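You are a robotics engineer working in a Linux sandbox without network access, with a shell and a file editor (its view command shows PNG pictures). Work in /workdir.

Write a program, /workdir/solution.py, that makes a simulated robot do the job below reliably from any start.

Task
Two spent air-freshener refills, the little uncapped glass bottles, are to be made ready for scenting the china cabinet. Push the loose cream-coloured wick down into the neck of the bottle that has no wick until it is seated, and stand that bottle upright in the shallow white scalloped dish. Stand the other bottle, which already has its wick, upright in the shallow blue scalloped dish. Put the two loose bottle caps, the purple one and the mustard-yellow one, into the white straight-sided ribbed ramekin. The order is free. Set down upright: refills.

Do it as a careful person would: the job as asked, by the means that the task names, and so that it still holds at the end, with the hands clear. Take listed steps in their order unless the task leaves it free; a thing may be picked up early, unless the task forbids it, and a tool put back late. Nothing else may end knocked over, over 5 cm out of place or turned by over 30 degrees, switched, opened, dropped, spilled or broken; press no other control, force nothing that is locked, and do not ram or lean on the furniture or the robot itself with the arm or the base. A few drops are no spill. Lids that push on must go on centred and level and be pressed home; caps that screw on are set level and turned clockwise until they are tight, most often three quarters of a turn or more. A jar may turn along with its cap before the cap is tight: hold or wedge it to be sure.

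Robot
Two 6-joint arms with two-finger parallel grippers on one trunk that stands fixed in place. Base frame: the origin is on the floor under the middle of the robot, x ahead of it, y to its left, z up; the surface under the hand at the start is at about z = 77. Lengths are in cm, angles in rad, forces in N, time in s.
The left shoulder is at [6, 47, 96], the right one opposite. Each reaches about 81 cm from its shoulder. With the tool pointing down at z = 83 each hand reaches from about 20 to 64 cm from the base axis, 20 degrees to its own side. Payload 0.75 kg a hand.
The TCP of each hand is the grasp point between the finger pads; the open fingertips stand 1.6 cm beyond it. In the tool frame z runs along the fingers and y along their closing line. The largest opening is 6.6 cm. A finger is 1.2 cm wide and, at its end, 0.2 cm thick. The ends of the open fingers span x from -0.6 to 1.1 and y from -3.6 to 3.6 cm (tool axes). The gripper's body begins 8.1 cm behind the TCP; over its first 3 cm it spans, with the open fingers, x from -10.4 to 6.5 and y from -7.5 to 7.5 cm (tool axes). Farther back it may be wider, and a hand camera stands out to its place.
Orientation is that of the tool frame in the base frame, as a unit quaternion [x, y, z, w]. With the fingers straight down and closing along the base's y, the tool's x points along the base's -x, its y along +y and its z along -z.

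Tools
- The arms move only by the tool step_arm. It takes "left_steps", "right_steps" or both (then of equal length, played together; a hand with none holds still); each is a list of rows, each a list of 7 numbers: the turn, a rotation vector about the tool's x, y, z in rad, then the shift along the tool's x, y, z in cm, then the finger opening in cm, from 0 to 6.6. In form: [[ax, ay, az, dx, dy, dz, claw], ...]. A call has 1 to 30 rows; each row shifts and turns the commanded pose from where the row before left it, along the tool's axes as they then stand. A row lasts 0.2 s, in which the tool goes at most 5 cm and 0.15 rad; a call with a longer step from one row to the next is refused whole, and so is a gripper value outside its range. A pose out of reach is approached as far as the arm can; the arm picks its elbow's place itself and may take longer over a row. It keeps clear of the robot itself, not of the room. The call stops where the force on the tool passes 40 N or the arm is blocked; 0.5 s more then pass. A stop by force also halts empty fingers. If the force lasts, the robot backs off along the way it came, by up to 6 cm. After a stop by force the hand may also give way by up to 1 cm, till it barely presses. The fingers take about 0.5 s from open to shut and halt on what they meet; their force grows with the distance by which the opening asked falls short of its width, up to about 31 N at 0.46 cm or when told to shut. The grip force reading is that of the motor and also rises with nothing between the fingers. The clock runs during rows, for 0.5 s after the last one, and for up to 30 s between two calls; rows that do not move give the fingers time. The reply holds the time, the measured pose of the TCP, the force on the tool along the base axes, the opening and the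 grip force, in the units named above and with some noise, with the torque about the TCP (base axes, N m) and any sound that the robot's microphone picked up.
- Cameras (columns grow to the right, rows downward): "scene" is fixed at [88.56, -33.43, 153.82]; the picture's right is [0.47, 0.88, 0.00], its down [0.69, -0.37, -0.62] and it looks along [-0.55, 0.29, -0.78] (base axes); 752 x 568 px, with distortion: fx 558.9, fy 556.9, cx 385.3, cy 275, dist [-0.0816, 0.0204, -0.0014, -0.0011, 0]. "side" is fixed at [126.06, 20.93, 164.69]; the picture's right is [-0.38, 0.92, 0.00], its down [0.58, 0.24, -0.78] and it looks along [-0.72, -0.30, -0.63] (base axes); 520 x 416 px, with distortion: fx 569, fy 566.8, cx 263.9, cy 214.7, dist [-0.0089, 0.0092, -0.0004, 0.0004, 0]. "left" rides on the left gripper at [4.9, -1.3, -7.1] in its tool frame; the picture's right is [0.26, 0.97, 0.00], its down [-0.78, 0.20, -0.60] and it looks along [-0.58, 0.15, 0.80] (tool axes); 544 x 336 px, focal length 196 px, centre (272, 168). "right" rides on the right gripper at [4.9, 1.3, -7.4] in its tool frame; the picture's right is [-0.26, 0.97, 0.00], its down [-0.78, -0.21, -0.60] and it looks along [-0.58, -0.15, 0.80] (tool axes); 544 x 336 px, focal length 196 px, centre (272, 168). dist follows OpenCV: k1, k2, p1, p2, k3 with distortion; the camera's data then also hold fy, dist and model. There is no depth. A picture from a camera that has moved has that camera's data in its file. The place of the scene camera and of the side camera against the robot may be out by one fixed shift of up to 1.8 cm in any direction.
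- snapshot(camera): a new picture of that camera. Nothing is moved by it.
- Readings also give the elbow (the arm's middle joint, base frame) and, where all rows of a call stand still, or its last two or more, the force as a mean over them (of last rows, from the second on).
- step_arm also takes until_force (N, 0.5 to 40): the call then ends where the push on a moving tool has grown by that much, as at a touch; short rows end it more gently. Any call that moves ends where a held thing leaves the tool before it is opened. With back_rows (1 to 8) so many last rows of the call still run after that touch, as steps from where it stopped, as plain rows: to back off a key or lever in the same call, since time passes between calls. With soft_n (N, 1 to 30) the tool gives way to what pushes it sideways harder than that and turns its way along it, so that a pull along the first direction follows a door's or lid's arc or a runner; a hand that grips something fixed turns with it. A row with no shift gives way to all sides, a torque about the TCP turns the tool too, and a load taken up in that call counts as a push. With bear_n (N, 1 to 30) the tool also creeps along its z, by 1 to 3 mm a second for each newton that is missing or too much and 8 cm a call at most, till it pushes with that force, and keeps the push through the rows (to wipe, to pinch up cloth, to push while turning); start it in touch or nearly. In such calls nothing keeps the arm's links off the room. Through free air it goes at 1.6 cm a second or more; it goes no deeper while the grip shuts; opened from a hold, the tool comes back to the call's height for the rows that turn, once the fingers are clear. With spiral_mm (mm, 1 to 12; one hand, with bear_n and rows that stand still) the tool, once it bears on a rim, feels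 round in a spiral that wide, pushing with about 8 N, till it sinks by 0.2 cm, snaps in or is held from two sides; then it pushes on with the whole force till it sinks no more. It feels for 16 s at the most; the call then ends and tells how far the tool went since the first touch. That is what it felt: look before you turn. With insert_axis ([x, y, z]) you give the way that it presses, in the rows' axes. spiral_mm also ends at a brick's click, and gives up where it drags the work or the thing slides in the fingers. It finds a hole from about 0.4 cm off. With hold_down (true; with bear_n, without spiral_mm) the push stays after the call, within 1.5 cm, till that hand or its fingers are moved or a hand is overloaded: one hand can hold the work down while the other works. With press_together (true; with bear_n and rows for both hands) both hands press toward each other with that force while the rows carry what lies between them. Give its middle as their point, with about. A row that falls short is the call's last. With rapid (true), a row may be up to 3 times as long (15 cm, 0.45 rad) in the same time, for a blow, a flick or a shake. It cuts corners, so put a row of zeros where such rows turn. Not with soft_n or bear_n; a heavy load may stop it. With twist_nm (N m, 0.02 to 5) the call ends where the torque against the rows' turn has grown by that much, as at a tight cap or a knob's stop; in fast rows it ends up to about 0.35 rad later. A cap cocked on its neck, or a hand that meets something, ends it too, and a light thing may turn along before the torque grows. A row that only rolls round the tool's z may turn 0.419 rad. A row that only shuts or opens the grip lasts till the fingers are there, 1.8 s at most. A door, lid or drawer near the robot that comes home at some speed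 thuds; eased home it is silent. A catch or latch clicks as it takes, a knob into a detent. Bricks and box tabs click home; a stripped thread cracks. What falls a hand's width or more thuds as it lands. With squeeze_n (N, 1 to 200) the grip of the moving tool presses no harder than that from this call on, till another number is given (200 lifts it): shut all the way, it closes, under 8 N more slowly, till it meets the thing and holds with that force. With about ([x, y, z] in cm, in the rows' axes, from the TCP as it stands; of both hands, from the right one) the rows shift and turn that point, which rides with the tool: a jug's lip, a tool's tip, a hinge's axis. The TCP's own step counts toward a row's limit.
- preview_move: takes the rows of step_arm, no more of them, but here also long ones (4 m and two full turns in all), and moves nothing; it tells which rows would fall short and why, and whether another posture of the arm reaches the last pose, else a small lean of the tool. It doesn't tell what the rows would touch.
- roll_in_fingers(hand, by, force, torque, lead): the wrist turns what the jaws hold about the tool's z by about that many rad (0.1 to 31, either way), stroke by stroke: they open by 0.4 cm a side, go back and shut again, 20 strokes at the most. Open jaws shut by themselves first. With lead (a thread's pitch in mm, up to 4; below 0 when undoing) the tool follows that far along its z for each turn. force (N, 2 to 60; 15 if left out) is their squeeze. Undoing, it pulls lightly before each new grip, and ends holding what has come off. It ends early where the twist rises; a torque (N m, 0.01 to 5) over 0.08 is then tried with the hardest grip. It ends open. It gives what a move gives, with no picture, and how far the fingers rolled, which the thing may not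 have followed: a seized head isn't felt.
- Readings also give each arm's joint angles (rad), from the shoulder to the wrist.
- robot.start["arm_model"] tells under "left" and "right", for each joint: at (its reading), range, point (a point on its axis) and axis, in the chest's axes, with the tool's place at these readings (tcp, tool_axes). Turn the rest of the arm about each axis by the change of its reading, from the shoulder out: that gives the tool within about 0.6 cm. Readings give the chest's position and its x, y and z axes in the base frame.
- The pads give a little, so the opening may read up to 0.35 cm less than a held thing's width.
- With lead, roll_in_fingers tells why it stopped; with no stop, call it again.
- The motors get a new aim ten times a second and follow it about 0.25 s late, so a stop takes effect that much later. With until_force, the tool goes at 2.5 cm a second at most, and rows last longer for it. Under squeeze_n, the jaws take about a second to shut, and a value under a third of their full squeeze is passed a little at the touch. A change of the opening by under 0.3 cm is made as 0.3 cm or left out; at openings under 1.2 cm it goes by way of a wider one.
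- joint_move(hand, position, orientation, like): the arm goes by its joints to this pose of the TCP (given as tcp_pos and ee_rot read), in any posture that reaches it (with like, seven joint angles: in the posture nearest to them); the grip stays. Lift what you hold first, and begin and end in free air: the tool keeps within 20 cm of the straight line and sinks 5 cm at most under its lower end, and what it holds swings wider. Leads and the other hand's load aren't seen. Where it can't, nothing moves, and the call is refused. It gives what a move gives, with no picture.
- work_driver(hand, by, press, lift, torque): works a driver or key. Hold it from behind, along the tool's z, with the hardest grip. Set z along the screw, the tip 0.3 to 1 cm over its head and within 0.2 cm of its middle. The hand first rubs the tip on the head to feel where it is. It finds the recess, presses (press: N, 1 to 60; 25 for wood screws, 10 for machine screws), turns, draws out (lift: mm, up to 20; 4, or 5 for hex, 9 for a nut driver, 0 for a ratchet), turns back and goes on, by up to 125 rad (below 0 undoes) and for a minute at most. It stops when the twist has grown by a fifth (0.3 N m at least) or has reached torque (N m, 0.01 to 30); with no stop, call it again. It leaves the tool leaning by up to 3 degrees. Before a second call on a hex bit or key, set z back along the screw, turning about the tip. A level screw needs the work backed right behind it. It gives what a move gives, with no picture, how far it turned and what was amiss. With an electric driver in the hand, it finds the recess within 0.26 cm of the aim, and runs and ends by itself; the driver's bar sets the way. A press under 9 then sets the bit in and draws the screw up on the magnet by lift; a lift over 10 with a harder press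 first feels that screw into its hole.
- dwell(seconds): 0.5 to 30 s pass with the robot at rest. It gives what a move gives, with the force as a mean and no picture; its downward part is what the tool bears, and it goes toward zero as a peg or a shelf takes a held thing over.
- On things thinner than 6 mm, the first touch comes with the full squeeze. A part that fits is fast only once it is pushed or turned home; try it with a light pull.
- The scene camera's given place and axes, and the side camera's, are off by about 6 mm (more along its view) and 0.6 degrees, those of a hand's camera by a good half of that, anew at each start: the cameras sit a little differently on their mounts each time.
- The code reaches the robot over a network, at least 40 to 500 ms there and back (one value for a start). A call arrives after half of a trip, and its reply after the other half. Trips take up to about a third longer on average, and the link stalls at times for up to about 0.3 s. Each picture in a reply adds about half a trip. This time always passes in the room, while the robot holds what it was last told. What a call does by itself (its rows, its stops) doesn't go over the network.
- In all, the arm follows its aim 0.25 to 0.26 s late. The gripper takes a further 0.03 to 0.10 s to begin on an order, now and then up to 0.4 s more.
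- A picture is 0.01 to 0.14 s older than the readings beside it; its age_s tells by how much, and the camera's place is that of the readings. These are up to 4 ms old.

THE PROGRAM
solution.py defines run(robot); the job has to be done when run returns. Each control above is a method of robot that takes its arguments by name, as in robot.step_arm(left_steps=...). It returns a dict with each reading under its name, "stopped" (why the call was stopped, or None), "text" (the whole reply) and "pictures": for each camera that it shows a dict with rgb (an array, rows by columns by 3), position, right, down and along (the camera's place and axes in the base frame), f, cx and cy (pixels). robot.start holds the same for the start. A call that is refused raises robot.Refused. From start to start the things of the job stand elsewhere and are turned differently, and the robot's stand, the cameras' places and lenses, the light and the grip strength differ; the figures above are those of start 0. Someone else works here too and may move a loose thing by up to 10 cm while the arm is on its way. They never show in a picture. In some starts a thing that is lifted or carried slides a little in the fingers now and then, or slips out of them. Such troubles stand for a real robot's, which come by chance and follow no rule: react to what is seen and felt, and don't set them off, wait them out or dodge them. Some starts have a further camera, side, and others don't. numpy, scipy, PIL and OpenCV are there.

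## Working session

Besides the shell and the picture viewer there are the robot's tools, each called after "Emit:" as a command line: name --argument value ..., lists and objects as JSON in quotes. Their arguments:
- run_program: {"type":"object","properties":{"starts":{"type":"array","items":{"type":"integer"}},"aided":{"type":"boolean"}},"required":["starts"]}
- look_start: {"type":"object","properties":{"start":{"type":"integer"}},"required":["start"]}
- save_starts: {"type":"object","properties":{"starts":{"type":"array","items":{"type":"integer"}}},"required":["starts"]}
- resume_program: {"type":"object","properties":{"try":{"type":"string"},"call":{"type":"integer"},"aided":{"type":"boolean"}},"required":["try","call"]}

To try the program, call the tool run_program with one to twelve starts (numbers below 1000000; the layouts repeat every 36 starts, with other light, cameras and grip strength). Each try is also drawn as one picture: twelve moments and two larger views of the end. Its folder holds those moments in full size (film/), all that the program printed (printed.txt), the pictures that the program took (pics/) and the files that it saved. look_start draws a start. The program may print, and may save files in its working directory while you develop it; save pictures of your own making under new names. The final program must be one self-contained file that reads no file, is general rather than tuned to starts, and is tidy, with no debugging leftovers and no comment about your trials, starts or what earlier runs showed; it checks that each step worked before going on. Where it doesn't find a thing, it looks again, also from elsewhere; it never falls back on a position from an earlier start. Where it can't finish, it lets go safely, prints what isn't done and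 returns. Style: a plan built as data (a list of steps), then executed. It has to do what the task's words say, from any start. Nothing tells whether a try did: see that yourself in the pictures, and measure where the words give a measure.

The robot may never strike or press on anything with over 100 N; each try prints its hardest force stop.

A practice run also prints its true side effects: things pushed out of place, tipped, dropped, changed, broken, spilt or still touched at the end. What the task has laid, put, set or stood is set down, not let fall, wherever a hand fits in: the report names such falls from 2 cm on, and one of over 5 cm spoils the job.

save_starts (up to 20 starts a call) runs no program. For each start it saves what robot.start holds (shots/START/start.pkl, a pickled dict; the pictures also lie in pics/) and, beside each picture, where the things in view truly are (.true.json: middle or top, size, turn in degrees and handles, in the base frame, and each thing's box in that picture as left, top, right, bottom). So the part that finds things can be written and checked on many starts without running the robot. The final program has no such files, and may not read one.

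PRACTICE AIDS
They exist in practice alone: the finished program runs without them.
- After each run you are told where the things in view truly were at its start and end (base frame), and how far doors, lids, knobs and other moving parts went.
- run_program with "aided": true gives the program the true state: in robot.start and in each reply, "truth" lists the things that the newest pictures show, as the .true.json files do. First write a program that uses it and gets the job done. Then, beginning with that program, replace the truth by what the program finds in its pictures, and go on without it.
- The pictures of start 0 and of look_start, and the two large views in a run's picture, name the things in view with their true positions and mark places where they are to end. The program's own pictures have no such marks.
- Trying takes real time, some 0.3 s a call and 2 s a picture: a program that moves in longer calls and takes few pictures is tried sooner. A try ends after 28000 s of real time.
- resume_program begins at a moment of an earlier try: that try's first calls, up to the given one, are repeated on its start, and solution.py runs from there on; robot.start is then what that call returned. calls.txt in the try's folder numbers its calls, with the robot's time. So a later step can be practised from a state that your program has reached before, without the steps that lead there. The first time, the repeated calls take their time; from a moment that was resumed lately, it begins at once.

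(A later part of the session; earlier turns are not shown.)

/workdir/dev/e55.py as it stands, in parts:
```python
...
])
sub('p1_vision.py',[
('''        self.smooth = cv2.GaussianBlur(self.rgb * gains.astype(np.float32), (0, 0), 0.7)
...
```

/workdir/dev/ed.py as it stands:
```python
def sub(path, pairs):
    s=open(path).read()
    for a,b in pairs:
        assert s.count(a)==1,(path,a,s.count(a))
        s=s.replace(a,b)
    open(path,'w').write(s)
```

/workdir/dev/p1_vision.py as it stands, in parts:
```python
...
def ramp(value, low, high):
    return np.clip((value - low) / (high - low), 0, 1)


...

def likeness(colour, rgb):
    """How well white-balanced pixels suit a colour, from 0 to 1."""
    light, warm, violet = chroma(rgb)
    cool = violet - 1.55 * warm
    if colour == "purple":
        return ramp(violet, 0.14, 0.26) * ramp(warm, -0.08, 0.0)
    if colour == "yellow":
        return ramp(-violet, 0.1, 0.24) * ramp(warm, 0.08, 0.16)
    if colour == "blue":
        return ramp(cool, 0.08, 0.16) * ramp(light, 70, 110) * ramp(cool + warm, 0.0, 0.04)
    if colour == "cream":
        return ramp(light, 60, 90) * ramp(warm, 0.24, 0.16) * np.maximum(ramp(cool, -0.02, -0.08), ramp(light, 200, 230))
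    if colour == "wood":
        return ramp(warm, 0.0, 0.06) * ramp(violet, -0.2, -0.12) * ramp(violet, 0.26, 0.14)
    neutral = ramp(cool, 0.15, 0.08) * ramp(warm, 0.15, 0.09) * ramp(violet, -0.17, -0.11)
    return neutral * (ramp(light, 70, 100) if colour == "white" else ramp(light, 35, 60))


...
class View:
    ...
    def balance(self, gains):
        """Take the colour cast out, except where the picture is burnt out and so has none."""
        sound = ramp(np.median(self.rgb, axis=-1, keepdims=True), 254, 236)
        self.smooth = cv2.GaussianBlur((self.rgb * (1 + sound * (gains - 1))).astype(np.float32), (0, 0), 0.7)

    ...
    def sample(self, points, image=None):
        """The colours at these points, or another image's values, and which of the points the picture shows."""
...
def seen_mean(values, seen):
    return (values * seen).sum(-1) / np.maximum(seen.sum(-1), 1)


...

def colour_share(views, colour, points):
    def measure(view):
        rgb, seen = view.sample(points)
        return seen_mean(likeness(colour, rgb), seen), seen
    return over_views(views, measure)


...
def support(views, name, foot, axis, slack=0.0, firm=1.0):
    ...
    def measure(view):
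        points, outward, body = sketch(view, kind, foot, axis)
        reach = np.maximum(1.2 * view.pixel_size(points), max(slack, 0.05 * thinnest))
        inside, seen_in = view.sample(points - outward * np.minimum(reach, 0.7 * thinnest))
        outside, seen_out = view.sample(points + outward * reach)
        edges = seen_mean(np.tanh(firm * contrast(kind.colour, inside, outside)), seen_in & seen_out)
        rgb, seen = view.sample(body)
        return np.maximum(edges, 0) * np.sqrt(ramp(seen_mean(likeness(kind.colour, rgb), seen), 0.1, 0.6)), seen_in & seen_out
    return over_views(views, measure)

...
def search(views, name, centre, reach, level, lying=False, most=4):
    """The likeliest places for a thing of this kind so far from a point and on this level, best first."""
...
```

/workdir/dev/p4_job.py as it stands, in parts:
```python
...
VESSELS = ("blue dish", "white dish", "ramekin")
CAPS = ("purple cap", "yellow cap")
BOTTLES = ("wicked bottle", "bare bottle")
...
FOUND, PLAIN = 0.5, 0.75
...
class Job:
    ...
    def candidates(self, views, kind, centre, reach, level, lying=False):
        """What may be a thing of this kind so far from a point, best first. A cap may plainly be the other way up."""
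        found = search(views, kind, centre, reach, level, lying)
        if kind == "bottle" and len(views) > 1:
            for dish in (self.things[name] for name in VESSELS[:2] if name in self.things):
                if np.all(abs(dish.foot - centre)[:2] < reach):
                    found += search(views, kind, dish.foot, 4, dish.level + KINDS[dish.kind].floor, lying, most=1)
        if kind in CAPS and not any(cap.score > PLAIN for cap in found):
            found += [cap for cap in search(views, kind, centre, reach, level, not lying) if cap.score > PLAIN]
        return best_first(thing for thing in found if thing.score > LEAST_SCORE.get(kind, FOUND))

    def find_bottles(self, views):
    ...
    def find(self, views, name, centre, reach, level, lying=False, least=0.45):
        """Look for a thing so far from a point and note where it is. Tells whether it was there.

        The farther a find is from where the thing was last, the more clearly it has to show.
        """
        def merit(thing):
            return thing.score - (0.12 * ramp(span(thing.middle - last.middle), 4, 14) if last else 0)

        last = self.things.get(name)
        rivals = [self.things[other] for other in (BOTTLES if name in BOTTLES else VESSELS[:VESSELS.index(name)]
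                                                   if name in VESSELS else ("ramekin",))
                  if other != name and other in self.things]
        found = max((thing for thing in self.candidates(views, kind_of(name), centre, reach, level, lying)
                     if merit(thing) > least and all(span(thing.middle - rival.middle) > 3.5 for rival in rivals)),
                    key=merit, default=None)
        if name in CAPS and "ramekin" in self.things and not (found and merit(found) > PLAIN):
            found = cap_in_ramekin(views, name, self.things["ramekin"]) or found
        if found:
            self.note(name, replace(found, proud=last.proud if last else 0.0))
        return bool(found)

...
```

```bash
cd /workdir/dev; sed -n 400,770p p4_job.py; cat rec.py; cat t48.py; cat t31.py; cat replay.py
```

```text
    def take(self, arm, name, tilt, q):
        """Go down on a thing and grip it; a wick is gripped with the fingertips on the table."""
        thing, grip, height = self.things[name], GRIPS[kind_of(name)], arm.pose(q)[0][2]
        if name != "wick" and arm.lower(q, 0.9, give=0.9):
            raise Trouble(f"the hand met something above the {name}")
        if name == "wick" and not (arm.lower(arm.shifted(q, -1.5 * Z), 0.3, expected=height) and arm.tcp[2] < height + 0.9):
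            raise Trouble("the fingertips did not meet the table beside the wick")
        arm.grip(0.0, squeeze_n=grip.squeeze)
        arm.rest()
        if not -0.5 < arm.opening - 2 * KINDS[thing.kind].radius < 0.5:
            raise Trouble(f"the fingers did not close on the {name}")
        if name == "wick":
            crossing = arm.tcp + arm.axes @ grasp_point(thing, tilt)
            axis = np.sign(tilt) * unit(np.cross(arm.axes[:, 1], Z))
            thing = refine([arm.snap()], replace(thing, foot=crossing + axis * dot(thing.foot - crossing, axis), axis=axis))
        foot, axis = arm.axes.T @ (thing.foot - arm.tcp), arm.axes.T @ thing.axis
        if name != "wick":
            foot, axis = foot * [1, 0, 1], unit(axis * [1, 0, 1])
        arm.held = Hold(name, replace(thing, foot=foot, axis=axis))
        arm.rise(2.0)
        self.check_hold(arm)

    def deliver(self, arm, place):
        """Carry the held thing low over the table and set it down, seeing that it and its place are as they were."""
        hold, vessel = arm.held, place if isinstance(place, str) else None
        for _ in range(6):
            carried, stance = hold.thing, self.release_stance(arm, hold, place)
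            if stance.cost > IMPOSSIBLE:
                break
            level = arm.pose(stance.q)[0][2] + (4.0 if vessel == "ramekin" else 4.4)
            self.travel(arm, arm.at_height(stance.q, level), level)
            view = self.glance(arm)
            if hold.thing is not carried:
                continue
            if vessel:
                expected = self.things[vessel]
                if not self.notice(view, vessel):
                    self.look_for(arm, vessel, stance.q, level, aside=6.0)
                moved = self.things[vessel].foot - expected.foot
                if span(moved) > 1.0 or hold.thing is not carried:
                    continue
                stance.q = arm.shifted(stance.q, moved)
                self.travel(arm, arm.at_height(stance.q, level), level)
            resting = arm.pose(stance.q)[0][2] - CAP_SPARE * (vessel == "ramekin")
            stands = arm.lower(arm.at_height(stance.q, resting - 1.5), 0.4, expected=resting)
            if hold.name in BOTTLES:
                self.glance(arm)
            self.check_hold(arm)
            if abs(hold.tilt - Hold(hold.name, carried).tilt) > 0.2 or (hold.thing is not carried and not stands):
                arm.rise(2.5)
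            elif stands and arm.tcp[2] - resting < (2.0 if vessel == "ramekin" else 3.2):
                return self.let_go(arm, self.things[vessel].at(KINDS[vessel].floor)[2] if vessel else place.level)
            else:
                break
        self.balked.add(hold.name)
        raise Trouble(f"the {arm.side} hand cannot bring the {hold.name} to rest in its place")

    def let_go(self, arm, level):
        """Open the hand round a thing that rests on this level, and rise clear of it."""
        hold, arm.held = arm.held, None
        thing = hold.placed(arm.tcp, arm.axes)
        self.things[hold.name] = replace(thing, axis=Z if thing.upright else unit(flat(thing.axis))).set_on(level)
        for opening in (arm.opening + 0.6, self.gape(hold.name)):
            arm.grip(min(opening, OPEN))
        arm.rise(3.0)
        arm.go(arm.at_height(arm.goal, max(CLEAR_LEVEL, arm.tcp[2])), step=1.5)

    def carry(self, name, way):
        if way.arm is None:
            raise Trouble(f"neither hand can get the {name} to its place")
        self.pick(way.arm, name, way.tilt)
        self.deliver(way.arm, way.place)
        way.arm.grip(OPEN)
        self.look_for(way.arm, name, way.arm.goal)

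    def stand_up(self, name):
        """Stand a thing on the table if it has fallen over, turning it round first if it points the wrong way."""
        for _ in range(4):
            if self.known(name).upright:
                return
            spots = [self.free_spot(handy_place(arm, self.things[name].middle), name) for arm in self.arms]
            way = min(self.best_way(name, spot) for spot in spots)
            if way.cost > AWKWARD:
                way = min(way, self.turning_way(name, lambda laid: 2 + min(self.best_way(name, spot, laid).cost for spot in spots)))
            self.carry(name, way)
        raise Trouble(f"the {name} does not stand up")

    def put(self, name, vessel):
        """Stand a thing in a vessel, by way of the table if no one hand reaches both with ease or one has failed to."""
        for _ in range(4):
            self.stand_up(name)
            way = self.best_way(name, vessel)
            bother = way.cost + 3 * (name in self.balked)
            if bother > 4:
                spot = self.free_spot(BETWEEN_ARMS, name)
                if span(spot.foot - self.things[name].foot) > 8:
                    detour, onward = self.best_way(name, spot), self.best_way(name, vessel, spot)
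                    way = detour if max(detour.cost, onward.cost) + 2 < bother else way
            self.carry(name, way)
            if self.is_in(name, vessel):
                return
        raise Trouble(f"the {name} did not get into the {vessel}")

    def is_in(self, name, vessel):
        if name in self.unseen or not self.inside(name, vessel):
            return False
        thing = self.things[name]
        return vessel == "ramekin" or (thing.upright and span(thing.foot - self.things[vessel].foot) < 1.6)

    # ---- the wick

    def neck_stance(self, arm, hold, name):
        """The posture in which the held wick is as deep in the bottle as the fingers allow.

        It is taken from a side on which the white collar shows against bare wood.
        """
        def clutter(facing):
            backdrop = bottle.foot + facing * ticks(7, 16, 4)[:, None] + np.cross(Z, facing) * ticks(-3, 3, 3)
            return 1.5 * ramp(colour_share(self.views, "wood", backdrop.reshape(-1, 3)), 0.85, 0.25)

        bottle, depth = self.known(name), hold.hang - 1.9
        return best_stance(arm, bottle.top - Z * depth, hold.thing.foot, hold.tilt, 2.5,
                           self.others(name, hold.name), rise=depth + 2, dislike=clutter)

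    def fit_wick(self, name, bottle):
        """Take the wick by its dark end, find the neck with its tip, and push it home."""
        def bother(arm, wick=None):
            return self.grasp_stance(arm, name, WICK_TILT, wick).cost + 3 * (arm.side == "left")

        arm = self.arms[0]
        self.stand_up(bottle)
        if not self.things[bottle].proud:
            hold = foreseen_hold(name, self.known(name), WICK_TILT)
            if min(map(bother, self.arms)) > AWKWARD:
                self.carry(name, self.turning_way(name, lambda laid: min(bother(arm, laid) for arm in self.arms)))
            arm = min(self.arms, key=bother)
            handy = handy_place(arm, self.things[bottle].foot)
            if span(self.things[bottle].foot - handy) > 11 or self.neck_stance(arm, hold, bottle).cost > 2.5:
                self.carry(bottle, self.best_way(bottle, self.free_spot(handy, bottle)))
            self.pick(arm, name, WICK_TILT)
            arm.sounds = ""
            self.thread(arm, bottle, self.aim(arm, bottle))
        self.press_home(arm, bottle)

    def aim(self, arm, name):
        """Look at the neck and at the upright wick from both sides, and give the posture for going in."""
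        hold = arm.held
        for _ in range(4):
            expected, stance = self.things[name], self.neck_stance(arm, hold, name)
            if stance.cost > IMPOSSIBLE:
                break
            views = [self.look_for(arm, name, stance.q, expected.top[2] + hold.hang + 3.0)]
            bottle, stance = self.things[name], self.neck_stance(arm, hold, name)
            if span(bottle.foot - expected.foot) > 3.5 or stance.cost > IMPOSSIBLE:
                continue
            axes = arm.pose(stance.q)[1]
            for aside in (-3.5, 3.5):
                tcp = bottle.top + Z * 1.6 - unit(flat(axes[:, 2])) * 3.0 + axes[:, 1] * aside - axes @ hold.thing.foot
                self.travel(arm, arm.shifted(stance.q, tcp - arm.pose(stance.q)[0]), tcp[2])
                views.append(self.glance(arm))
            bottle = refine(views[1:], bottle, 0.6)
            hold.slide(wick_slide(views, hold.thing))
            if bottle.score > FOUND:
                self.things[name], self.bare_collar = bottle, None
                for view in views[1:]:
                    self.study_collar(view, name)
                return stance.q
        raise Trouble(f"the wick cannot be brought over the {name}")

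    def study_collar(self, view, name):
        """Keep how the bare collar looks, unless this picture shows it badly and an earlier one has shown it."""
        bottle = refine([view], self.things[name], 0.3)
        face, seen = collar_face(view, bottle)
        if self.bare_collar is None or (seen.mean() > 0.97 and bottle.score > 0.6):
            self.bare_collar = face

    def dab(self, arm, name, q, offset):
        """Lower the tip on the collar, always in the same way. Tells whether it met it, and how far from the hole."""
        hold, (tcp, axes) = arm.held, arm.pose(q)
        stroke = arm.shifted(q, 1.7 * Z) - arm.shifted(q, 4.2 * Z)
        start = arm.shifted(q, self.things[name].top + offset + 1.3 * Z - axes @ hold.thing.foot - tcp)
        arm.go(start - np.where(stroke < -2e-3, -0.02, 0.02), step=0.8)
        arm.creep(start)
        self.study_collar(arm.snap(), name)
        met = arm.lower(start + stroke, 0.15)
        view = self.glance(arm)
        self.check_hold(arm)
        bottle = refine([view], self.things[name], 0.3)
        if bottle.score < FOUND - 0.1:
            raise Trouble(f"the {name} is no longer under the wick")
        return met, tip_on_collar(view, bottle, self.bare_collar)

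    def thread(self, arm, name, q):
        """Dab the tip on the collar and correct what it misses by, until it goes in; then lower the wick and let go."""
        def depth():
            return (self.things[name].top - hold.placed(arm.tcp, arm.axes).foot)[2]

        hold, offset = arm.held, 0 * Z
        for count in range(14):
            met, miss = self.dab(arm, name, q, offset)
            centred = span(miss) < (0.12 if met else 0.4)
            if centred:
                arm.lower(arm.shifted(arm.goal, -Z * (hold.hang - 1.9 - depth())), 0.25, give=0.3 if met else 0.6)
                self.check_hold(arm)
                if depth() > 2.0:
                    break
            elif met:
                miss = miss * (abs(depth()) < 0.6)
                hold.slide(depth() / 2)
            offset = offset - 0.8 * unit(miss) * min(span(miss), 0.8) + (0.07 * heading(2.4 * count) if span(miss) < 0.06 else 0)
            arm.rise(max(depth(), 0) + 1.2)
            if not (met or centred):
                hold.slide(wick_slide([arm.snap()], hold.thing))
        else:
            raise Trouble("the wick does not find the neck")
        arm.held = None
        del self.things[hold.name]
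        self.things[name] = replace(self.things[name], proud=WICK_PROUD)
        arm.grip(2.5)
        arm.rise(6.0, step=0.8)

    def press(self, arm, name):
        """Press on the wick with the shut fingers. Tells whether it snapped into its seat.

        The arm gives way outward under load, so it presses a little inward, lest it drag the wick askew.
        """
        def pressing():
            stance = best_stance(arm, self.things[name].top + Z * WICK_PROUD, PRESS_POINT, WICK_TILT, 0.0, self.others(name), rise=4.0)
            if stance.cost > IMPOSSIBLE:
                raise Trouble("the hand cannot get at the wick in the bottle")
            return stance.q

        self.look_for(arm, name, pressing(), CLEAR_LEVEL + 1)
        q, way = pressing(), -Z - 0.26 * unit(flat(self.things[name].foot - arm.shoulder))
        self.travel(arm, arm.shifted(q, -3.0 * way), arm.pose(q)[0][2] + 3.0)
        arm.grip(0.0)
        met = arm.lower(arm.shifted(q, 1.2 * way), 0.3)
        for _ in range(8 * met):
            if "snap" not in arm.sounds and arm.tcp[2] - arm.pose(arm.goal)[0][2] < HARDEST_PRESS:
                arm.creep(arm.shifted(arm.goal, 0.3 * way))
        arm.rest()
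        arm.go(arm.shifted(q, -0.8 * way), step=0.3)
        arm.rise(3.5, step=0.8)
        arm.grip(OPEN)
        return "snap" in arm.sounds

    def straighten(self, arm, name, swing):
        """Centre the bottle between the fingers, then pinch the wick, which sets it straight one way."""
        def pinching():
            bottle = self.things[name]
            axes = hand_axes(-Z, heading(bearing(bottle.foot - arm.shoulder) + swing), TILTS[0])
            stance = rate(arm, bottle.at(KINDS["bottle"].height + 0.9), axes, OPEN, self.others(name), NO_LOAD, 6.0)
            if stance.cost > IMPOSSIBLE:
                raise Trouble("the hand cannot get at the wick in the bottle")
            return stance.q

        self.look_for(arm, name, pinching(), CLEAR_LEVEL + 1)
        q = pinching()
        self.travel(arm, arm.shifted(q, 4.0 * Z), arm.pose(q)[0][2] + 4.0)
        if arm.lower(arm.shifted(q, -3.5 * Z), 0.9, give=0.9):
            raise Trouble(f"the hand met something above the {name}")
        arm.grip(0.0, squeeze_n=GRIPS["bottle"].squeeze)
        arm.grip(OPEN)
        arm.go(arm.shifted(q, 3.5 * Z), step=0.8)
        arm.lower(arm.shifted(q, 1.3 * Z), 0.9)
        arm.grip(0.0)
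        arm.grip(OPEN)
        arm.rise(4.0, step=0.8)

    def press_home(self, arm, name):
        """Press the wick until it snaps in; one that leans will not, and is straightened both ways first."""
        self.use(arm)
        for swings in ((), (-0.8, 0.8), (0.8, -0.8)):
            for swing in swings:
                self.straighten(arm, name, swing)
            self.seated = self.press(arm, name)
            if self.seated:
                break
        self.look_for(arm, name, arm.goal, CLEAR_LEVEL + 1)

    def is_seated(self, name, bottle):
        return self.seated

    # ---- when something goes wrong

    def put_back(self, arm):
        arm.rise(2.5)
        arm.hop(arm.command)
        self.check_hold(arm)
        if arm.held:
            self.deliver(arm, self.things[arm.held.name])

    def withdraw(self, arm):
        if arm.held:
            arm.lower(arm.at_height(arm.goal, TABLE + 1), 0.4)
            self.let_go(arm, TABLE)
        if not arm.claw:
            arm.grip(min(arm.opening + 1.25, OPEN))
        arm.go(arm.at_height(arm.goal, max(CLEAR_LEVEL + 2, arm.tcp[2])), step=1.0)
        arm.hop(arm.command)

    def make_safe(self):
        """Put back whatever is still held, and lift the open hand clear."""
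        for arm in self.arms:
            for action in (self.put_back, self.withdraw) if arm.held else (self.withdraw,):
                try:
                    action(arm)
                except Trouble as trouble:
                    print(f"While making safe: {trouble}.")


# ---------------------------------------------------------------- the plan

@dataclass(frozen=True)
class Step:
    """One step: a skill, the check that it has worked, the thing, where it goes, and a step that comes first."""
    skill: Callable
    check: Callable
    thing: str
    goal: str
    after: "Step" = None

    def done(self, job):
        return self.check(job, self.thing, self.goal)

    def __str__(self):
        return f"the {self.thing} into the {self.goal}"


FIT_WICK = Step(Job.fit_wick, Job.is_seated, "wick", "bare bottle")
PLAN = [
    Step(Job.put, Job.is_in, "purple cap", "ramekin"),
    Step(Job.put, Job.is_in, "yellow cap", "ramekin"),
    Step(Job.put, Job.is_in, "wicked bottle", "blue dish"),
    FIT_WICK,
    Step(Job.put, Job.is_in, "bare bottle", "white dish", after=FIT_WICK),
]
TRIES = 5


def run(robot):
    def pending(step):
        return step is not None and tries[step] < TRIES and not step.done(job)

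    job, tries = Job(robot), dict.fromkeys(PLAN, 0)
    for _ in range(TRIES * len(PLAN)):
        try:
            job.take_stock()
            if not any(map(pending, PLAN)):
                break
            for step in sorted(PLAN, key=lambda step: tries[step] // 2):
                if pending(step) and not pending(step.after):
                    tries[step] += 1
                    step.skill(job, step.thing, step.goal)
                    if not step.done(job):
                        raise Trouble(f"{step} has not worked")
        except Trouble as trouble:
            print(f"Trouble: {trouble}.")
            job.make_safe()
    try:
        for arm in job.arms:
            job.park(arm)
    except Trouble as trouble:
        print(f"While parking: {trouble}.")
    for step in PLAN:
        print(f"{'Done' if step.done(job) else 'NOT DONE'}: {step}.")


# ---- development only: record every call
import pickle as _pickle, traceback as _tb, time as _time
np.set_printoptions(suppress=True, precision=2, linewidth=200)
_TN={'white dish':'white scent dish','blue dish':'blue scent dish','ramekin':'ramekin','purple cap':'lavender refill cap','yellow cap':'vanilla refill cap','bare bottle':'vanilla refill bottle','wicked bottle':'lavender refill bottle','wick':'vanilla wick'}
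class _Rec:
    def __init__(s, robot):
        s._r = robot; s.start = robot.start; s.Refused = robot.Refused; s.log = []; s.truth = {}; s.notes = []
        s._t(robot.start); s.t0 = _time.time()
    def _t(s, r):
        for t in r.get('truth') or []:
            o = s.truth.get(t['name']); s.truth[t['name']] = t
            if o and t['name'] in _TN.values() and (np.linalg.norm(np.subtract(o['centre'], t['centre'])) > 0.25 or abs(o.get('tilt',0)-t.get('tilt',0))>3):
                s.note('      truth', t['name'], t['centre'], t.get('tilt'))
    def note(s, *a): s.notes.append(' '.join(map(str, (len(s.log),) + a)))
    def __getattr__(s, n):
        def f(**kw):
            if len(s.log) > MAX_CALLS: raise _Abort
            try: r = getattr(s._r, n)(**kw)
            except s._r.Refused as e:
                s.log.append((n, kw, str(e))); s.note('REFUSED', n, e); raise
            s.log.append((n, kw, r)); s._t(r)
            odd = [l for l in r['text'].split('\n') if n != 'snapshot' and not l.startswith(('left_', 'right_', 'chest', 'time', 'right joints', 'left joints', 'stops so far'))]
            if odd: s.note('  !!', n, [o[:150] for o in odd])
            return r
        return f
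_R = [None]
def _fmt(v):
    if isinstance(v, Arm): return v.side
    if isinstance(v, Thing): return '%s%s%s sc %.2f%s' % (v.kind, v.foot, '' if v.upright else v.axis, v.score, ' proud' if v.proud else '')
    if isinstance(v, (View, list, dict, Hold, Way)): return ''
    if isinstance(v, tuple): return ' '.join(map(_fmt, v))
    if isinstance(v, float): return '%.2f' % v
    return str(v)
def _trace(owner, name, after=None, args=True):
    f = getattr(owner, name) if not isinstance(owner, dict) else owner[name]
    def g(*a, **k):
        try: r = f(*a, **k)
        except Trouble as e:
            _R[0].note(name, 'TROUBLE', e); raise
        _R[0].note(name, _fmt(tuple(a[1:])) if args else '', '->', _fmt(r), after(a, r) if after else '')
        return r
    if isinstance(owner, dict): owner[name] = g
    else: setattr(owner, name, g)
def _tw():
    w, b = (_R[0].truth.get(n) for n in ('vanilla wick', 'vanilla refill bottle'))
    return ('true wick %s t%s bottle %s t%s' % (w['centre'], w['tilt'], b['centre'], b['tilt'])) if w and b else ''
_trace(Arm, 'displace')
_trace(Job, 'survey', lambda a, r: 'unseen %s' % a[0].unseen + ''.join('\n      %s: %s' % (n, _fmt(t)) for n, t in a[0].things.items()))
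_trace(Job, 'best_way', lambda a, r: '%.2f %s %s' % (r.cost, r.arm and r.arm.side, r.tilt))
_trace(Job, 'notice', lambda a, r: a[2] + ': ' + _fmt(a[0].things[a[2]]), False)
_trace(Job, 'take', lambda a, r: '%s op %.2f foot %s tilt %.2f q %s' % (a[2], a[1].opening, a[1].held.thing.foot, a[1].held.tilt, a[1].joints), False)
_trace(Job, 'let_go', lambda a, r: '', False)
_trace(Job, 'aim', lambda a, r: _fmt(a[0].things[a[2]]), False)
def _dab(a, r):
    f = unit(flat(a[1].axes[:, 2])); s = np.cross(Z, f); h = a[1].held; d = h.placed(a[1].tcp, a[1].axes).foot - a[0].things[a[2]].top
    return 'MISS %.2f %.2f offset %.2f %.2f model %.2f %.2f z %.2f bottle %s %s' % (r[1] @ f, r[1] @ s, a[4] @ f, a[4] @ s, d @ f, d @ s, d[2], a[0].things[a[2]].foot, _tw())
_trace(Job, 'dab', _dab, False)
_trace(Job, 'press', lambda a, r: _tw(), False)
_trace(Job, 'straighten', lambda a, r: _tw(), False)
_trace(Job, 'thread', lambda a, r: _tw(), False)
_trace(Job, 'press_home', lambda a, r: 'seated %s %s' % (a[0].seated, _tw()), False)
_trace(Arm, 'calibrate', lambda a, r: '%s %s' % (np.degrees(a[0].offsets), a[0].mount[:3]))
_creep = Arm.creep; _SH = []
def _cr(s, q, *a):
    _creep(s, q, *a); _SH.append(s.tcp - s.pose(q)[0])
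Arm.creep = _cr
_lower = Arm.lower
def _lo(s, end, *a, **k):
    del _SH[:]; r = _lower(s, end, *a, **k)
    _R[0].note('lower', r, 'r %.0f' % span(s.tcp - s.shoulder), 'left %.2f' % (s.tcp[2] - s.pose(end)[0][2]), 'xy', _SH[-1][:2], 'Fz %.1f' % s.force[2], 'short', ' '.join('%.0f' % (100 * v[2]) for v in _SH))
    return r
Arm.lower = _lo
_trace(globals(), 'wick_slide', None, False)
_trace(globals(), 'slid_bottle', None, False)
_trace(Job, 'turning_way', lambda a, r: '%.2f %s %s %s' % (r.cost, r.arm and r.arm.side, r.tilt, _fmt(r.place)), False)
_trace(Job, 'carry', lambda a, r: '%s %s %s %s' % (a[1], a[2].arm.side, a[2].tilt, _fmt(a[2].place)), False)
class _Abort(BaseException): pass
_safe = Job.make_safe; _NT = [0]; MAX_TROUBLE, MAX_CALLS = 5, 1800
def _ms(s):
    _R[0].note('MAKE SAFE', _tb.format_exc().strip().split('\n')[-1]); _NT[0] += 1; _safe(s)
    if _NT[0] >= MAX_TROUBLE: raise _Abort
Job.make_safe = _ms
_grip = Arm.grip
def _gr(s, o, **k):
    _grip(s, o, **k); _R[0].note('grip', o, '%.2f' % s.opening, s.tcp, _tw())
Arm.grip = _gr
_run = run
def run(robot):
    r = _R[0] = _Rec(robot)
    try: _run(r)
    except _Abort: print('aborted')
    except Exception: print(_tb.format_exc()[-900:])
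    finally:
        r.note('wall', round(_time.time() - r.t0), 'from', round(r.t0) % 10000)
        open('notes.txt', 'w').write('\n'.join(r.notes) + '\n')
        if type(robot).__name__ != 'Replay': _pickle.dump((r.start, r.log), open('log.pkl', 'wb'))
from sol import *
import pickle
np.set_printoptions(suppress=True,precision=2,linewidth=200)
V,T=pickle.load(open('/tmp/tour_023_start52.pkl','rb'))
for ly in (False,True): print([(t.foot,round(t.score,2)) for t in search(V,'yellow cap',*WHOLE_TABLE,TABLE,ly)])
V,T=pickle.load(open('/tmp/tour_023_start53.pkl','rb')); g=white_gains(V); [v.balance(g) for v in V]
tiles=[]
for n,k in (('blue scent dish','blue dish'),('white scent dish','white dish')):
  c=np.array(T[n]['centre'])+[-0.2,-0.4,0]; row=[]; row2=[]
  for v in V:
    u,w=v.project(c+Z).astype(int)
    if 20<u<524 and 10<w<326 and len(row)<8:
        p=cv2.getRectSubPix(v.smooth,(130,130),(int(u),int(w))); row.append(p); row2.append(np.dstack([likeness('white',p)*255,0*p[...,0],likeness('blue',p)*255]))
        print(k,[round(refine([v],Thing(kk,c-Z,Z)).score,2) for kk in ('blue dish','white dish')],end=' ')
  pad=[np.zeros((130,130,3))]*(8-len(row)); tiles+=[np.hstack(row+pad),np.hstack(row2+pad)]
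cv2.imwrite('/workdir/view/c.png',np.clip(np.vstack(tiles),0,255).astype(np.uint8)[...,::-1])
"""the first survey on the cached tours"""
from sol import *
from replay import Replay
import pickle,glob,time,sys
np.set_printoptions(suppress=True,precision=2,linewidth=200)
TN={'white dish':'white scent dish','blue dish':'blue scent dish','ramekin':'ramekin','purple cap':'lavender refill cap','yellow cap':'vanilla refill cap','bare bottle':'vanilla refill bottle','wicked bottle':'lavender refill bottle','wick':'vanilla wick'}
R=Replay('014_start8')
for f in sorted(glob.glob('/tmp/tour_*.pkl'))[int(sys.argv[1])::2]:
    V,T=pickle.load(open(f,'rb')); g=white_gains(V); [v.balance(g) for v in V]; job=Job(R); job.tour=lambda arm:V; job.unseen=set(TN); t=time.time(); job.survey(job.arms[0])
    off={n:job.things[n].middle-T[TN[n]]['centre'] for n in job.things}; m=np.median(list(off.values()),0)
    print(f[10:-4],job.unseen or '',m,' '.join('%s %.2f/%.1f'%(''.join(w[:2] for w in n.split()),job.things[n].score,np.linalg.norm(off[n]-m)) for n in off),'%.0f'%np.degrees(bearing(job.things['wick'].axis)),'%.0fs'%(time.time()-t))
import pickle,glob,sys,numpy as np
sys.path.insert(0,'/workdir')
from common import save,tile
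np.set_printoptions(suppress=True,precision=2,linewidth=200)
def getlog(run): return pickle.load(open(glob.glob(f'/workdir/runs/{run}/log.pkl')[0],'rb'))
class End(BaseException): pass
class Replay:
    replay=True
    class Refused(Exception): pass
    def __init__(s,run):
        s.start,s.log=getlog(run);s.i=0;s.truth={t['name']:t for t in s.start.get('truth',[])}
    def __getattr__(s,n):
        def f(**kw):
            if s.i>=len(s.log) or s.log[s.i][0]!=n: raise End(f'call {s.i}: {n}')
            r=s.log[s.i][2];s.i+=1
            if isinstance(r,str): raise s.Refused(r)
            for t in r.get('truth') or []: s.truth[t['name']]=t
            return r
        return f
def allviews(run,S,ncal={'right':14,'left':14}):
    """calibrated hand views of a run: list of (call index, side, view)"""
    R=Replay(run);A={h:S.Arm(R,h) for h in('left','right')};V=[]
    for i,(n,kw,r) in enumerate(R.log):
        if isinstance(r,str): continue
        if n=='snapshot':
            if kw['camera'] in A:
                R.i=i-1;a=A[kw['camera']];V.append((i,kw['camera'],a.snap()));V[-1][2].reading=a.reading
                vs=[v for _,h,v in V if h==a.side]
                if len(vs)==ncal[a.side]: a.calibrate(vs)
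        else:
            for a in A.values(): a.reading=r
    for n,kw,r in R.log[::-1]:
        if not isinstance(r,str):
            for t in r.get('truth') or []: R.truth[t['name']]=t
    for t in R.start.get('truth',[]): R.truth[t['name']]=t
    return A,V,R
def u8(v): return np.clip(v.rgb,0,255).astype(np.uint8)
```

```bash
cd /workdir/dev; for f in p1_vision p2_arm p3_plan p4_job; do cp $f.py $f.py.bak5; done
cat > e1.py <<'EOF'
from ed import sub
sub('p1_vision.py',[
('''def likeness(colour, rgb):''','''def burnt(rgb):
    """How far pixels are burnt out, from 0 to 1."""
    return ramp(np.median(rgb, axis=-1), 236, 254)


def likeness(colour, rgb):'''),
('''        sound = ramp(np.median(self.rgb, axis=-1, keepdims=True), 254, 236)
''','''        sound = 1 - burnt(self.rgb)[..., None]
'''),
('''def colour_share(views, colour, points):
    def measure(view):
        rgb, seen = view.sample(points)
        return seen_mean(likeness(colour, rgb), seen), seen
''','''def share_of(colour, rgb, seen):
    """The share of the seen pixels that have this colour. Pale blue burns out to white, so such pixels say little against it."""
    return seen_mean(likeness(colour, rgb), seen * (1 - 0.9 * burnt(rgb)) if colour == "blue" else seen)


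def colour_share(views, colour, points):
    def measure(view):
        rgb, seen = view.sample(points)
        return share_of(colour, rgb, seen), seen
'''),
('''        rgb, seen = view.sample(body)
        return np.maximum(edges, 0) * np.sqrt(ramp(seen_mean(likeness(kind.colour, rgb), seen), 0.1, 0.6)), seen_in & seen_out
''','''        return np.maximum(edges, 0) * np.sqrt(ramp(share_of(kind.colour, *view.sample(body)), 0.1, 0.6)), seen_in & seen_out
'''),
])
sub('p4_job.py',[
('''        if kind in CAPS and not any(cap.score > PLAIN for cap in found):
            found += [cap for cap in search(views, kind, centre, reach, level, not lying) if cap.score > PLAIN]
''','''        if kind in CAPS and not any(cap.score > PLAIN for cap in found):
            to_beat = max([PLAIN] + [cap.score + 0.08 for cap in found])
            found += [cap for cap in search(views, kind, centre, reach, level, not lying) if cap.score > to_beat]
'''),
('''        rivals = [self.things[other] for other in (BOTTLES if name in BOTTLES else VESSELS[:VESSELS.index(name)]
                                                   if name in VESSELS else ("ramekin",))
                  if other != name and other in self.things]
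''','''        rivals = BOTTLES if name in BOTTLES else set(VESSELS) - self.unseen if name in VESSELS else ("ramekin",)
        rivals = [self.things[other] for other in rivals if other != name and other in self.things]
'''),
])
EOF
python e1.py; cat p1_vision.py p2_arm.py p3_plan.py p4_job.py > sol.py; python t48.py; ls /tmp/tour_*.pkl | wc -l
```

```text
[(array([ 70.91, -22.82,  77.64]), np.float64(0.74)), (array([69.99,  6.59, 76.9 ]), np.float64(0.56)), (array([70.25,  6.65, 76.93]), np.float64(0.56)), (array([66.54, 14.05, 76.98]), np.float64(0.51))]
[(array([ 70.03, -22.85,  78.66]), np.float64(0.77)), (array([65.18,  5.81, 78.46]), np.float64(0.58)), (array([64.97,  6.52, 78.58]), np.float64(0.5)), (array([67.47,  5.67, 79.12]), np.float64(0.42))]
blue dish [0.99, 0.98] blue dish [0.0, 0.6] blue dish [1.0, 1.0] blue dish [1.0, 0.97] blue dish [0.99, 0.98] blue dish [0.88, 0.87] blue dish [0.0, 0.0] blue dish [0.0, 0.0] white dish [0.0, 0.0] white dish [0.0, 0.0] white dish [0.0, 0.77] white dish [0.0, 0.89] white dish [0.0, 0.95] white dish [0.0, 0.69] white dish [0.0, 0.32] white dish [0.0, 0.4] 42
```

Emit:
save_starts --starts '[100,101,102,103,104,105,106,107,108,109,110,111,112,113,114,115,116,117,118,119]'

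```text
shots/100: start.pkl, pics/000_scene.true.json, pics/000_right.true.json, pics/000_left.true.json, pics/000_side.true.json
shots/101: start.pkl, pics/000_scene.true.json, pics/000_right.true.json, pics/000_left.true.json, pics/000_side.true.json
shots/102: start.pkl, pics/000_scene.true.json, pics/000_right.true.json, pics/000_left.true.json, pics/000_side.true.json
shots/103: start.pkl, pics/000_scene.true.json, pics/000_right.true.json, pics/000_left.true.json, pics/000_side.true.json
shots/104: start.pkl, pics/000_scene.true.json, pics/000_right.true.json, pics/000_left.true.json, pics/000_side.true.json
shots/105: start.pkl, pics/000_scene.true.json, pics/000_right.true.json, pics/000_left.true.json, pics/000_side.true.json
shots/106: start.pkl, pics/000_scene.true.json, pics/000_right.true.json, pics/000_left.true.json, pics/000_side.true.json
shots/107: start.pkl, pics/000_scene.true.json, pics/000_right.true.json, pics/000_left.true.json, pics/000_side.true.json
shots/108: start.pkl, pics/000_scene.true.json, pics/000_right.true.json, pics/000_left.true.json, pics/000_side.true.json
shots/109: start.pkl, pics/000_scene.true.json, pics/000_right.true.json, pics/000_left.true.json, pics/000_side.true.json
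shots/110: start.pkl, pics/000_scene.true.json, pics/000_right.true.json, pics/000_left.true.json, pics/000_side.true.json
shots/111: start.pkl, pics/000_scene.true.json, pics/000_right.true.json, pics/000_left.true.json, pics/000_side.true.json
shots/112: start.pkl, pics/000_scene.true.json, pics/000_right.true.json, pics/000_left.true.json, pics/000_side.true.json
shots/113: start.pkl, pics/000_scene.true.json, pics/000_right.true.json, pics/000_left.true.json, pics/000_side.true.json
shots/114: start.pkl, pics/000_scene.true.json, pics/000_right.true.json, pics/000_left.true.json, pics/000_side.true.json
shots/115: start.pkl, pics/000_scene.true.json, pics/000_right.true.json, pics/000_left.true.json, pics/000_side.true.json
shots/116: start.pkl, pics/000_scene.true.json, pics/000_right.true.json, pics/000_left.true.json, pics/000_side.true.json
shots/117: start.pkl, pics/000_scene.true.json, pics/000_right.true.json, pics/000_left.true.json, pics/000_side.true.json
shots/118: start.pkl, pics/000_scene.true.json, pics/000_right.true.json, pics/000_left.true.json, pics/000_side.true.json
shots/119: start.pkl, pics/000_scene.true.json, pics/000_right.true.json, pics/000_left.true.json, pics/000_side.true.json
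```

```bash
cd /workdir/dev; (python t31.py 0 > /tmp/r0.txt 2>&1 &  python t31.py 1 > /tmp/r1.txt 2>&1; wait); cat /tmp/r0.txt /tmp/r1.txt | sort | cut -c1-190
```

```text
014_start13  [ 0.59 -0.63  0.04] bldi 0.95/0.3 whdi 0.98/0.1 ra 0.90/0.3 puca 0.88/0.2 yeca 0.93/0.2 babo 1.56/0.2 wibo 1.21/0.1 wi 1.00/0.3 89 20s
014_start15  [ 0.64 -0.45 -0.01] bldi 1.00/0.3 whdi 0.84/0.3 ra 0.84/0.2 puca 0.94/0.2 yeca 0.84/0.1 babo 1.53/0.2 wibo 1.23/0.1 wi 1.00/0.2 89 18s
014_start16  [-0.26  0.17  0.07] bldi 1.00/0.3 whdi 0.95/0.1 ra 0.93/0.1 puca 0.91/0.2 yeca 0.79/0.3 babo 1.35/0.1 wibo 1.28/0.1 wi 0.99/0.3 90 16s
014_start17  [-0.17 -0.47 -0.01] bldi 0.98/0.2 whdi 0.78/0.2 ra 0.94/0.2 puca 0.90/0.2 yeca 0.93/0.2 babo 1.40/0.1 wibo 1.24/0.1 wi 1.00/0.2 89 20s
014_start18  [ 0.12 -0.09  0.08] bldi 1.00/0.2 whdi 0.95/0.1 ra 0.92/0.2 puca 0.90/0.1 yeca 0.87/0.2 wibo 1.47/0.0 babo 1.44/0.1 wi 1.00/0.2 90 20s
014_start8  [-0.91  0.62 -0.01] bldi 0.90/0.4 whdi 0.77/0.4 ra 0.90/0.2 puca 0.91/0.4 yeca 0.93/0.2 babo 1.27/0.0 wibo 1.23/0.2 wi 0.99/0.4 91 22s
018_start19  [-0.16  0.24  0.11] bldi 0.98/0.2 whdi 0.91/0.3 ra 0.92/0.3 puca 0.83/0.2 yeca 0.88/0.1 babo 1.51/0.2 wibo 1.32/0.0 wi 1.00/0.2 90 20s
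018_start22  [ 0.03 -0.04  0.1 ] bldi 1.00/0.2 whdi 0.94/0.1 ra 0.88/0.1 puca 0.89/0.2 yeca 0.85/0.2 babo 1.57/0.0 wibo 1.26/0.0 wi 1.00/0.2 90 20s
018_start26  [ 0.64  1.21 -0.01] bldi 0.98/0.5 whdi 0.85/0.5 ra 0.80/0.5 puca 0.78/0.1 yeca 0.93/0.7 babo 1.40/0.3 wibo 1.31/0.1 wi 0.99/0.3 91 21s
018_start27  [-1.29  0.44  0.14] bldi 0.98/0.3 whdi 0.93/0.2 ra 0.83/0.4 puca 0.89/0.4 yeca 0.83/0.1 babo 1.30/0.3 wibo 1.13/0.1 wi 0.99/0.4 91 23s
018_start28  [-1.41  0.98  0.07] bldi 0.99/0.4 whdi 0.94/0.3 ra 0.86/0.3 puca 0.88/0.2 yeca 0.87/0.6 babo 1.48/0.2 wibo 1.34/0.0 wi 0.99/0.4 91 20s
019_start21  [ 0.52 -1.46  0.22] bldi 0.96/0.9 whdi 0.85/0.2 ra 0.88/0.7 puca 0.84/0.5 yeca 0.85/0.5 babo 1.38/0.1 wibo 1.16/0.1 wi 1.00/0.1 89 20s
019_start23  [ 1.64 -0.85  0.01] bldi 1.00/0.4 whdi 0.95/0.2 ra 0.88/0.6 puca 0.92/0.4 yeca 0.92/0.5 babo 1.36/0.3 wibo 1.24/0.2 wi 1.00/0.4 89 19s
019_start24  [ 0.16 -0.35  0.01] bldi 1.00/0.2 whdi 0.88/0.2 ra 0.83/0.2 puca 0.96/0.2 yeca 0.92/0.1 babo 1.30/0.2 wibo 1.23/0.0 wi 1.00/0.2 90 20s
019_start29  [0.44 0.03 0.12] bldi 0.96/0.2 whdi 0.85/0.1 ra 0.92/0.1 puca 0.93/0.1 yeca 0.91/0.1 babo 1.55/0.1 wibo 1.35/0.0 wi 1.00/0.2 90 22s
019_start30  [ 0.75 -0.63  0.07] bldi 0.96/0.3 whdi 0.90/0.2 ra 0.94/0.3 puca 0.93/0.3 yeca 0.91/0.2 babo 1.47/0.1 wibo 1.27/0.0 wi 1.00/0.2 90 18s
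019_start31  [-0.05 -0.2   0.05] bldi 0.84/0.5 whdi 0.87/0.1 ra 0.95/0.2 puca 0.90/0.2 yeca 0.91/0.1 babo 1.55/0.1 wibo 1.31/0.0 wi 0.99/0.1 90 21s
019_start32  [0.12 0.56 0.  ] bldi 1.00/0.3 whdi 0.69/0.4 ra 0.89/0.3 puca 0.91/0.3 yeca 0.92/0.5 babo 1.55/0.3 wibo 1.36/0.1 wi 0.99/0.2 91 19s
019_start34  [-0.43  0.71  0.1 ] bldi 1.00/0.4 whdi 0.94/0.3 ra 0.92/0.5 puca 0.87/0.2 yeca 0.86/0.5 babo 1.47/0.1 wibo 1.32/0.2 wi 1.00/0.2 91 21s
019_start35  [-0.08  0.49  0.14] bldi 0.99/0.4 whdi 0.85/0.3 ra 0.90/0.3 puca 0.90/0.4 yeca 0.93/0.2 babo 1.46/0.2 wibo 1.38/0.1 wi 1.00/0.3 91 19s
022_start36  [ 0.81 -0.07 -0.03] bldi 0.98/0.2 whdi 1.00/0.3 ra 0.86/0.1 puca 0.89/0.1 yeca 0.81/0.2 babo 1.56/0.2 wibo 1.40/0.1 wi 0.99/0.1 90 21s
022_start37  [-0.04  1.13  0.21] bldi 0.92/0.7 whdi 0.84/0.5 ra 0.90/0.7 puca 0.86/0.5 yeca 0.91/0.1 babo 1.44/0.5 wibo 1.41/0.1 wi 1.00/0.4 92 23s
022_start38  [ 0.71 -1.07  0.09] bldi 1.00/0.4 whdi 0.92/0.2 ra 0.82/0.5 puca 0.84/0.3 yeca 0.82/0.4 babo 1.49/0.5 wibo 1.27/0.0 wi 0.99/0.2 89 20s
022_start39  [ 1.08 -0.19  0.  ] bldi 0.99/0.3 whdi 0.90/0.2 ra 0.92/0.2 puca 0.87/0.3 yeca 0.95/0.1 babo 1.54/0.1 wibo 1.37/0.1 wi 0.99/0.1 90 20s
022_start40  [ 0.91 -1.26  0.04] bldi 0.96/0.8 whdi 0.91/0.3 ra 0.84/0.7 puca 0.90/0.4 yeca 0.96/0.6 babo 1.38/0.0 wibo 1.09/0.1 wi 1.00/0.5 88 22s
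022_start41  [0.33 0.89 0.04] bldi 1.00/0.6 whdi 0.82/0.5 ra 0.95/0.5 puca 0.93/0.2 yeca 0.93/0.5 babo 1.50/0.4 wibo 1.32/0.1 wi 1.00/0.2 91 21s
022_start42  [-0.6   0.27  0.1 ] bldi 1.00/0.3 whdi 0.74/0.3 ra 0.92/0.2 puca 0.87/0.2 yeca 0.92/0.2 babo 1.42/0.1 wibo 1.32/0.1 wi 0.99/0.2 90 20s
022_start43  [-0.69  0.02  0.09] bldi 0.98/0.1 whdi 0.83/0.1 ra 0.88/0.1 puca 0.91/0.0 yeca 0.85/0.1 babo 1.43/0.0 wibo 1.34/0.1 wi 1.00/0.3 90 20s
022_start44  [-0.96  0.74 -0.01] bldi 0.99/0.3 whdi 0.73/0.3 ra 0.93/0.2 puca 0.91/0.2 yeca 0.93/0.3 babo 1.36/0.1 wibo 1.28/0.1 wi 1.00/0.3 91 18s
022_start45  [ 0.95 -1.39  0.14] bldi 0.99/0.8 whdi 0.75/0.6 ra 0.86/0.6 puca 0.86/0.5 yeca 0.93/0.6 babo 1.53/0.3 wibo 1.30/0.1 wi 0.96/0.3 89 20s
023_start46  [-0.29  0.46  0.09] bldi 1.00/0.2 whdi 0.95/0.2 ra 0.90/0.4 puca 0.90/0.1 yeca 0.87/0.2 babo 1.50/0.2 wibo 1.36/0.1 wi 0.99/0.3 90 22s
023_start47  [-0.73  0.08  0.13] bldi 1.00/0.3 whdi 0.79/0.2 ra 0.87/0.2 puca 0.93/0.1 yeca 0.94/0.1 babo 1.44/0.1 wibo 1.12/0.1 wi 1.00/0.0 90 21s
023_start48  [ 0.56 -0.98  0.06] bldi 1.00/0.4 whdi 0.84/0.3 ra 0.93/0.5 puca 0.89/0.5 yeca 0.89/0.4 babo 1.39/0.2 wibo 1.17/0.1 wi 0.99/0.2 89 20s
023_start49  [ 0.77 -0.56  0.09] bldi 0.99/0.3 whdi 0.98/0.1 ra 0.90/0.2 puca 0.88/0.2 yeca 0.90/0.2 babo 1.55/0.2 wibo 1.18/0.0 wi 0.81/0.0 89 19s
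023_start50  [-1.05  0.35  0.04] bldi 0.96/0.1 whdi 0.90/0.1 ra 0.92/0.2 puca 0.89/0.2 yeca 0.86/0.2 wibo 1.32/0.2 babo 1.25/0.1 wi 1.00/0.4 90 21s
023_start51  [ 0.52 -0.53  0.04] bldi 1.00/0.3 whdi 0.82/0.2 ra 0.87/0.3 puca 0.94/0.2 yeca 0.85/0.1 babo 1.53/0.2 wibo 1.30/0.0 wi 1.00/0.2 90 19s
023_start52  [-0.21  0.19  0.37] bldi 1.00/0.5 whdi 0.92/0.1 ra 0.93/0.1 puca 0.91/0.4 yeca 0.73/0.3 babo 1.32/0.1 wibo 1.21/0.2 wi 1.00/0.1 90 22s
023_start53  [-0.24 -0.48  0.01] bldi 0.89/0.3 whdi 0.75/0.4 ra 0.78/0.2 puca 0.89/0.2 yeca 0.92/0.3 babo 1.33/0.1 wibo 1.16/0.1 wi 0.99/0.3 90 24s
023_start54  [ 0.02 -0.22  0.09] bldi 1.00/0.2 whdi 0.95/0.1 ra 0.93/0.3 puca 0.91/0.1 yeca 0.88/0.1 wibo 1.45/0.0 babo 1.40/0.1 wi 1.00/0.3 90 20s
023_start55  [-0.19  0.21  0.1 ] bldi 1.00/0.2 whdi 0.91/0.3 ra 0.94/0.2 puca 0.79/0.2 yeca 0.90/0.1 babo 1.51/0.2 wibo 1.35/0.1 wi 1.00/0.2 90 20s
023_start56  [-0.15  0.73  0.  ] bldi 1.00/0.4 whdi 0.95/0.4 ra 0.88/0.4 puca 0.91/0.2 yeca 0.87/0.1 babo 1.38/0.3 wibo 1.33/0.1 wi 0.99/0.3 91 20s
023_start57  [ 0.28 -1.28  0.13] bldi 0.98/0.8 whdi 0.90/0.2 ra 0.90/0.5 puca 0.83/0.5 yeca 0.85/0.5 babo 1.37/0.1 wibo 1.04/0.2 wi 0.83/0.2 89 18s
```

Emit:
save_starts --starts '[120,121,122,123,124,125,126,127,128,129,130,131,132,133,134,135,136,137,138,139]'

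```text
shots/120: start.pkl, pics/000_scene.true.json, pics/000_right.true.json, pics/000_left.true.json, pics/000_side.true.json
shots/121: start.pkl, pics/000_scene.true.json, pics/000_right.true.json, pics/000_left.true.json, pics/000_side.true.json
shots/122: start.pkl, pics/000_scene.true.json, pics/000_right.true.json, pics/000_left.true.json, pics/000_side.true.json
shots/123: start.pkl, pics/000_scene.true.json, pics/000_right.true.json, pics/000_left.true.json, pics/000_side.true.json
shots/124: start.pkl, pics/000_scene.true.json, pics/000_right.true.json, pics/000_left.true.json, pics/000_side.true.json
shots/125: start.pkl, pics/000_scene.true.json, pics/000_right.true.json, pics/000_left.true.json, pics/000_side.true.json
shots/126: start.pkl, pics/000_scene.true.json, pics/000_right.true.json, pics/000_left.true.json, pics/000_side.true.json
shots/127: start.pkl, pics/000_scene.true.json, pics/000_right.true.json, pics/000_left.true.json, pics/000_side.true.json
shots/128: start.pkl, pics/000_scene.true.json, pics/000_right.true.json, pics/000_left.true.json, pics/000_side.true.json
shots/129: start.pkl, pics/000_scene.true.json, pics/000_right.true.json, pics/000_left.true.json, pics/000_side.true.json
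shots/130: start.pkl, pics/000_scene.true.json, pics/000_right.true.json, pics/000_left.true.json, pics/000_side.true.json
shots/131: start.pkl, pics/000_scene.true.json, pics/000_right.true.json, pics/000_left.true.json, pics/000_side.true.json
shots/132: start.pkl, pics/000_scene.true.json, pics/000_right.true.json, pics/000_left.true.json, pics/000_side.true.json
shots/133: start.pkl, pics/000_scene.true.json, pics/000_right.true.json, pics/000_left.true.json, pics/000_side.true.json
shots/134: start.pkl, pics/000_scene.true.json, pics/000_right.true.json, pics/000_left.true.json, pics/000_side.true.json
shots/135: start.pkl, pics/000_scene.true.json, pics/000_right.true.json, pics/000_left.true.json, pics/000_side.true.json
shots/136: start.pkl, pics/000_scene.true.json, pics/000_right.true.json, pics/000_left.true.json, pics/000_side.true.json
shots/137: start.pkl, pics/000_scene.true.json, pics/000_right.true.json, pics/000_left.true.json, pics/000_side.true.json
shots/138: start.pkl, pics/000_scene.true.json, pics/000_right.true.json, pics/000_left.true.json, pics/000_side.true.json
shots/139: start.pkl, pics/000_scene.true.json, pics/000_right.true.json, pics/000_left.true.json, pics/000_side.true.json
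```

Emit:
save_starts --starts '[140,141,142,143,144,145,146,147,148,149,150,151,152,153,154,155,156,157,158,159]'

```text
shots/140: start.pkl, pics/000_scene.true.json, pics/000_right.true.json, pics/000_left.true.json, pics/000_side.true.json
shots/141: start.pkl, pics/000_scene.true.json, pics/000_right.true.json, pics/000_left.true.json, pics/000_side.true.json
shots/142: start.pkl, pics/000_scene.true.json, pics/000_right.true.json, pics/000_left.true.json, pics/000_side.true.json
shots/143: start.pkl, pics/000_scene.true.json, pics/000_right.true.json, pics/000_left.true.json, pics/000_side.true.json
shots/144: start.pkl, pics/000_scene.true.json, pics/000_right.true.json, pics/000_left.true.json, pics/000_side.true.json
shots/145: start.pkl, pics/000_scene.true.json, pics/000_right.true.json, pics/000_left.true.json, pics/000_side.true.json
shots/146: start.pkl, pics/000_scene.true.json, pics/000_right.true.json, pics/000_left.true.json, pics/000_side.true.json
shots/147: start.pkl, pics/000_scene.true.json, pics/000_right.true.json, pics/000_left.true.json, pics/000_side.true.json
shots/148: start.pkl, pics/000_scene.true.json, pics/000_right.true.json, pics/000_left.true.json, pics/000_side.true.json
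shots/149: start.pkl, pics/000_scene.true.json, pics/000_right.true.json, pics/000_left.true.json, pics/000_side.true.json
shots/150: start.pkl, pics/000_scene.true.json, pics/000_right.true.json, pics/000_left.true.json, pics/000_side.true.json
shots/151: start.pkl, pics/000_scene.true.json, pics/000_right.true.json, pics/000_left.true.json, pics/000_side.true.json
shots/152: start.pkl, pics/000_scene.true.json, pics/000_right.true.json, pics/000_left.true.json, pics/000_side.true.json
shots/153: start.pkl, pics/000_scene.true.json, pics/000_right.true.json, pics/000_left.true.json, pics/000_side.true.json
shots/154: start.pkl, pics/000_scene.true.json, pics/000_right.true.json, pics/000_left.true.json, pics/000_side.true.json
shots/155: start.pkl, pics/000_scene.true.json, pics/000_right.true.json, pics/000_left.true.json, pics/000_side.true.json
shots/156: start.pkl, pics/000_scene.true.json, pics/000_right.true.json, pics/000_left.true.json, pics/000_side.true.json
shots/157: start.pkl, pics/000_scene.true.json, pics/000_right.true.json, pics/000_left.true.json, pics/000_side.true.json
shots/158: start.pkl, pics/000_scene.true.json, pics/000_right.true.json, pics/000_left.true.json, pics/000_side.true.json
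shots/159: start.pkl, pics/000_scene.true.json, pics/000_right.true.json, pics/000_left.true.json, pics/000_side.true.json
```

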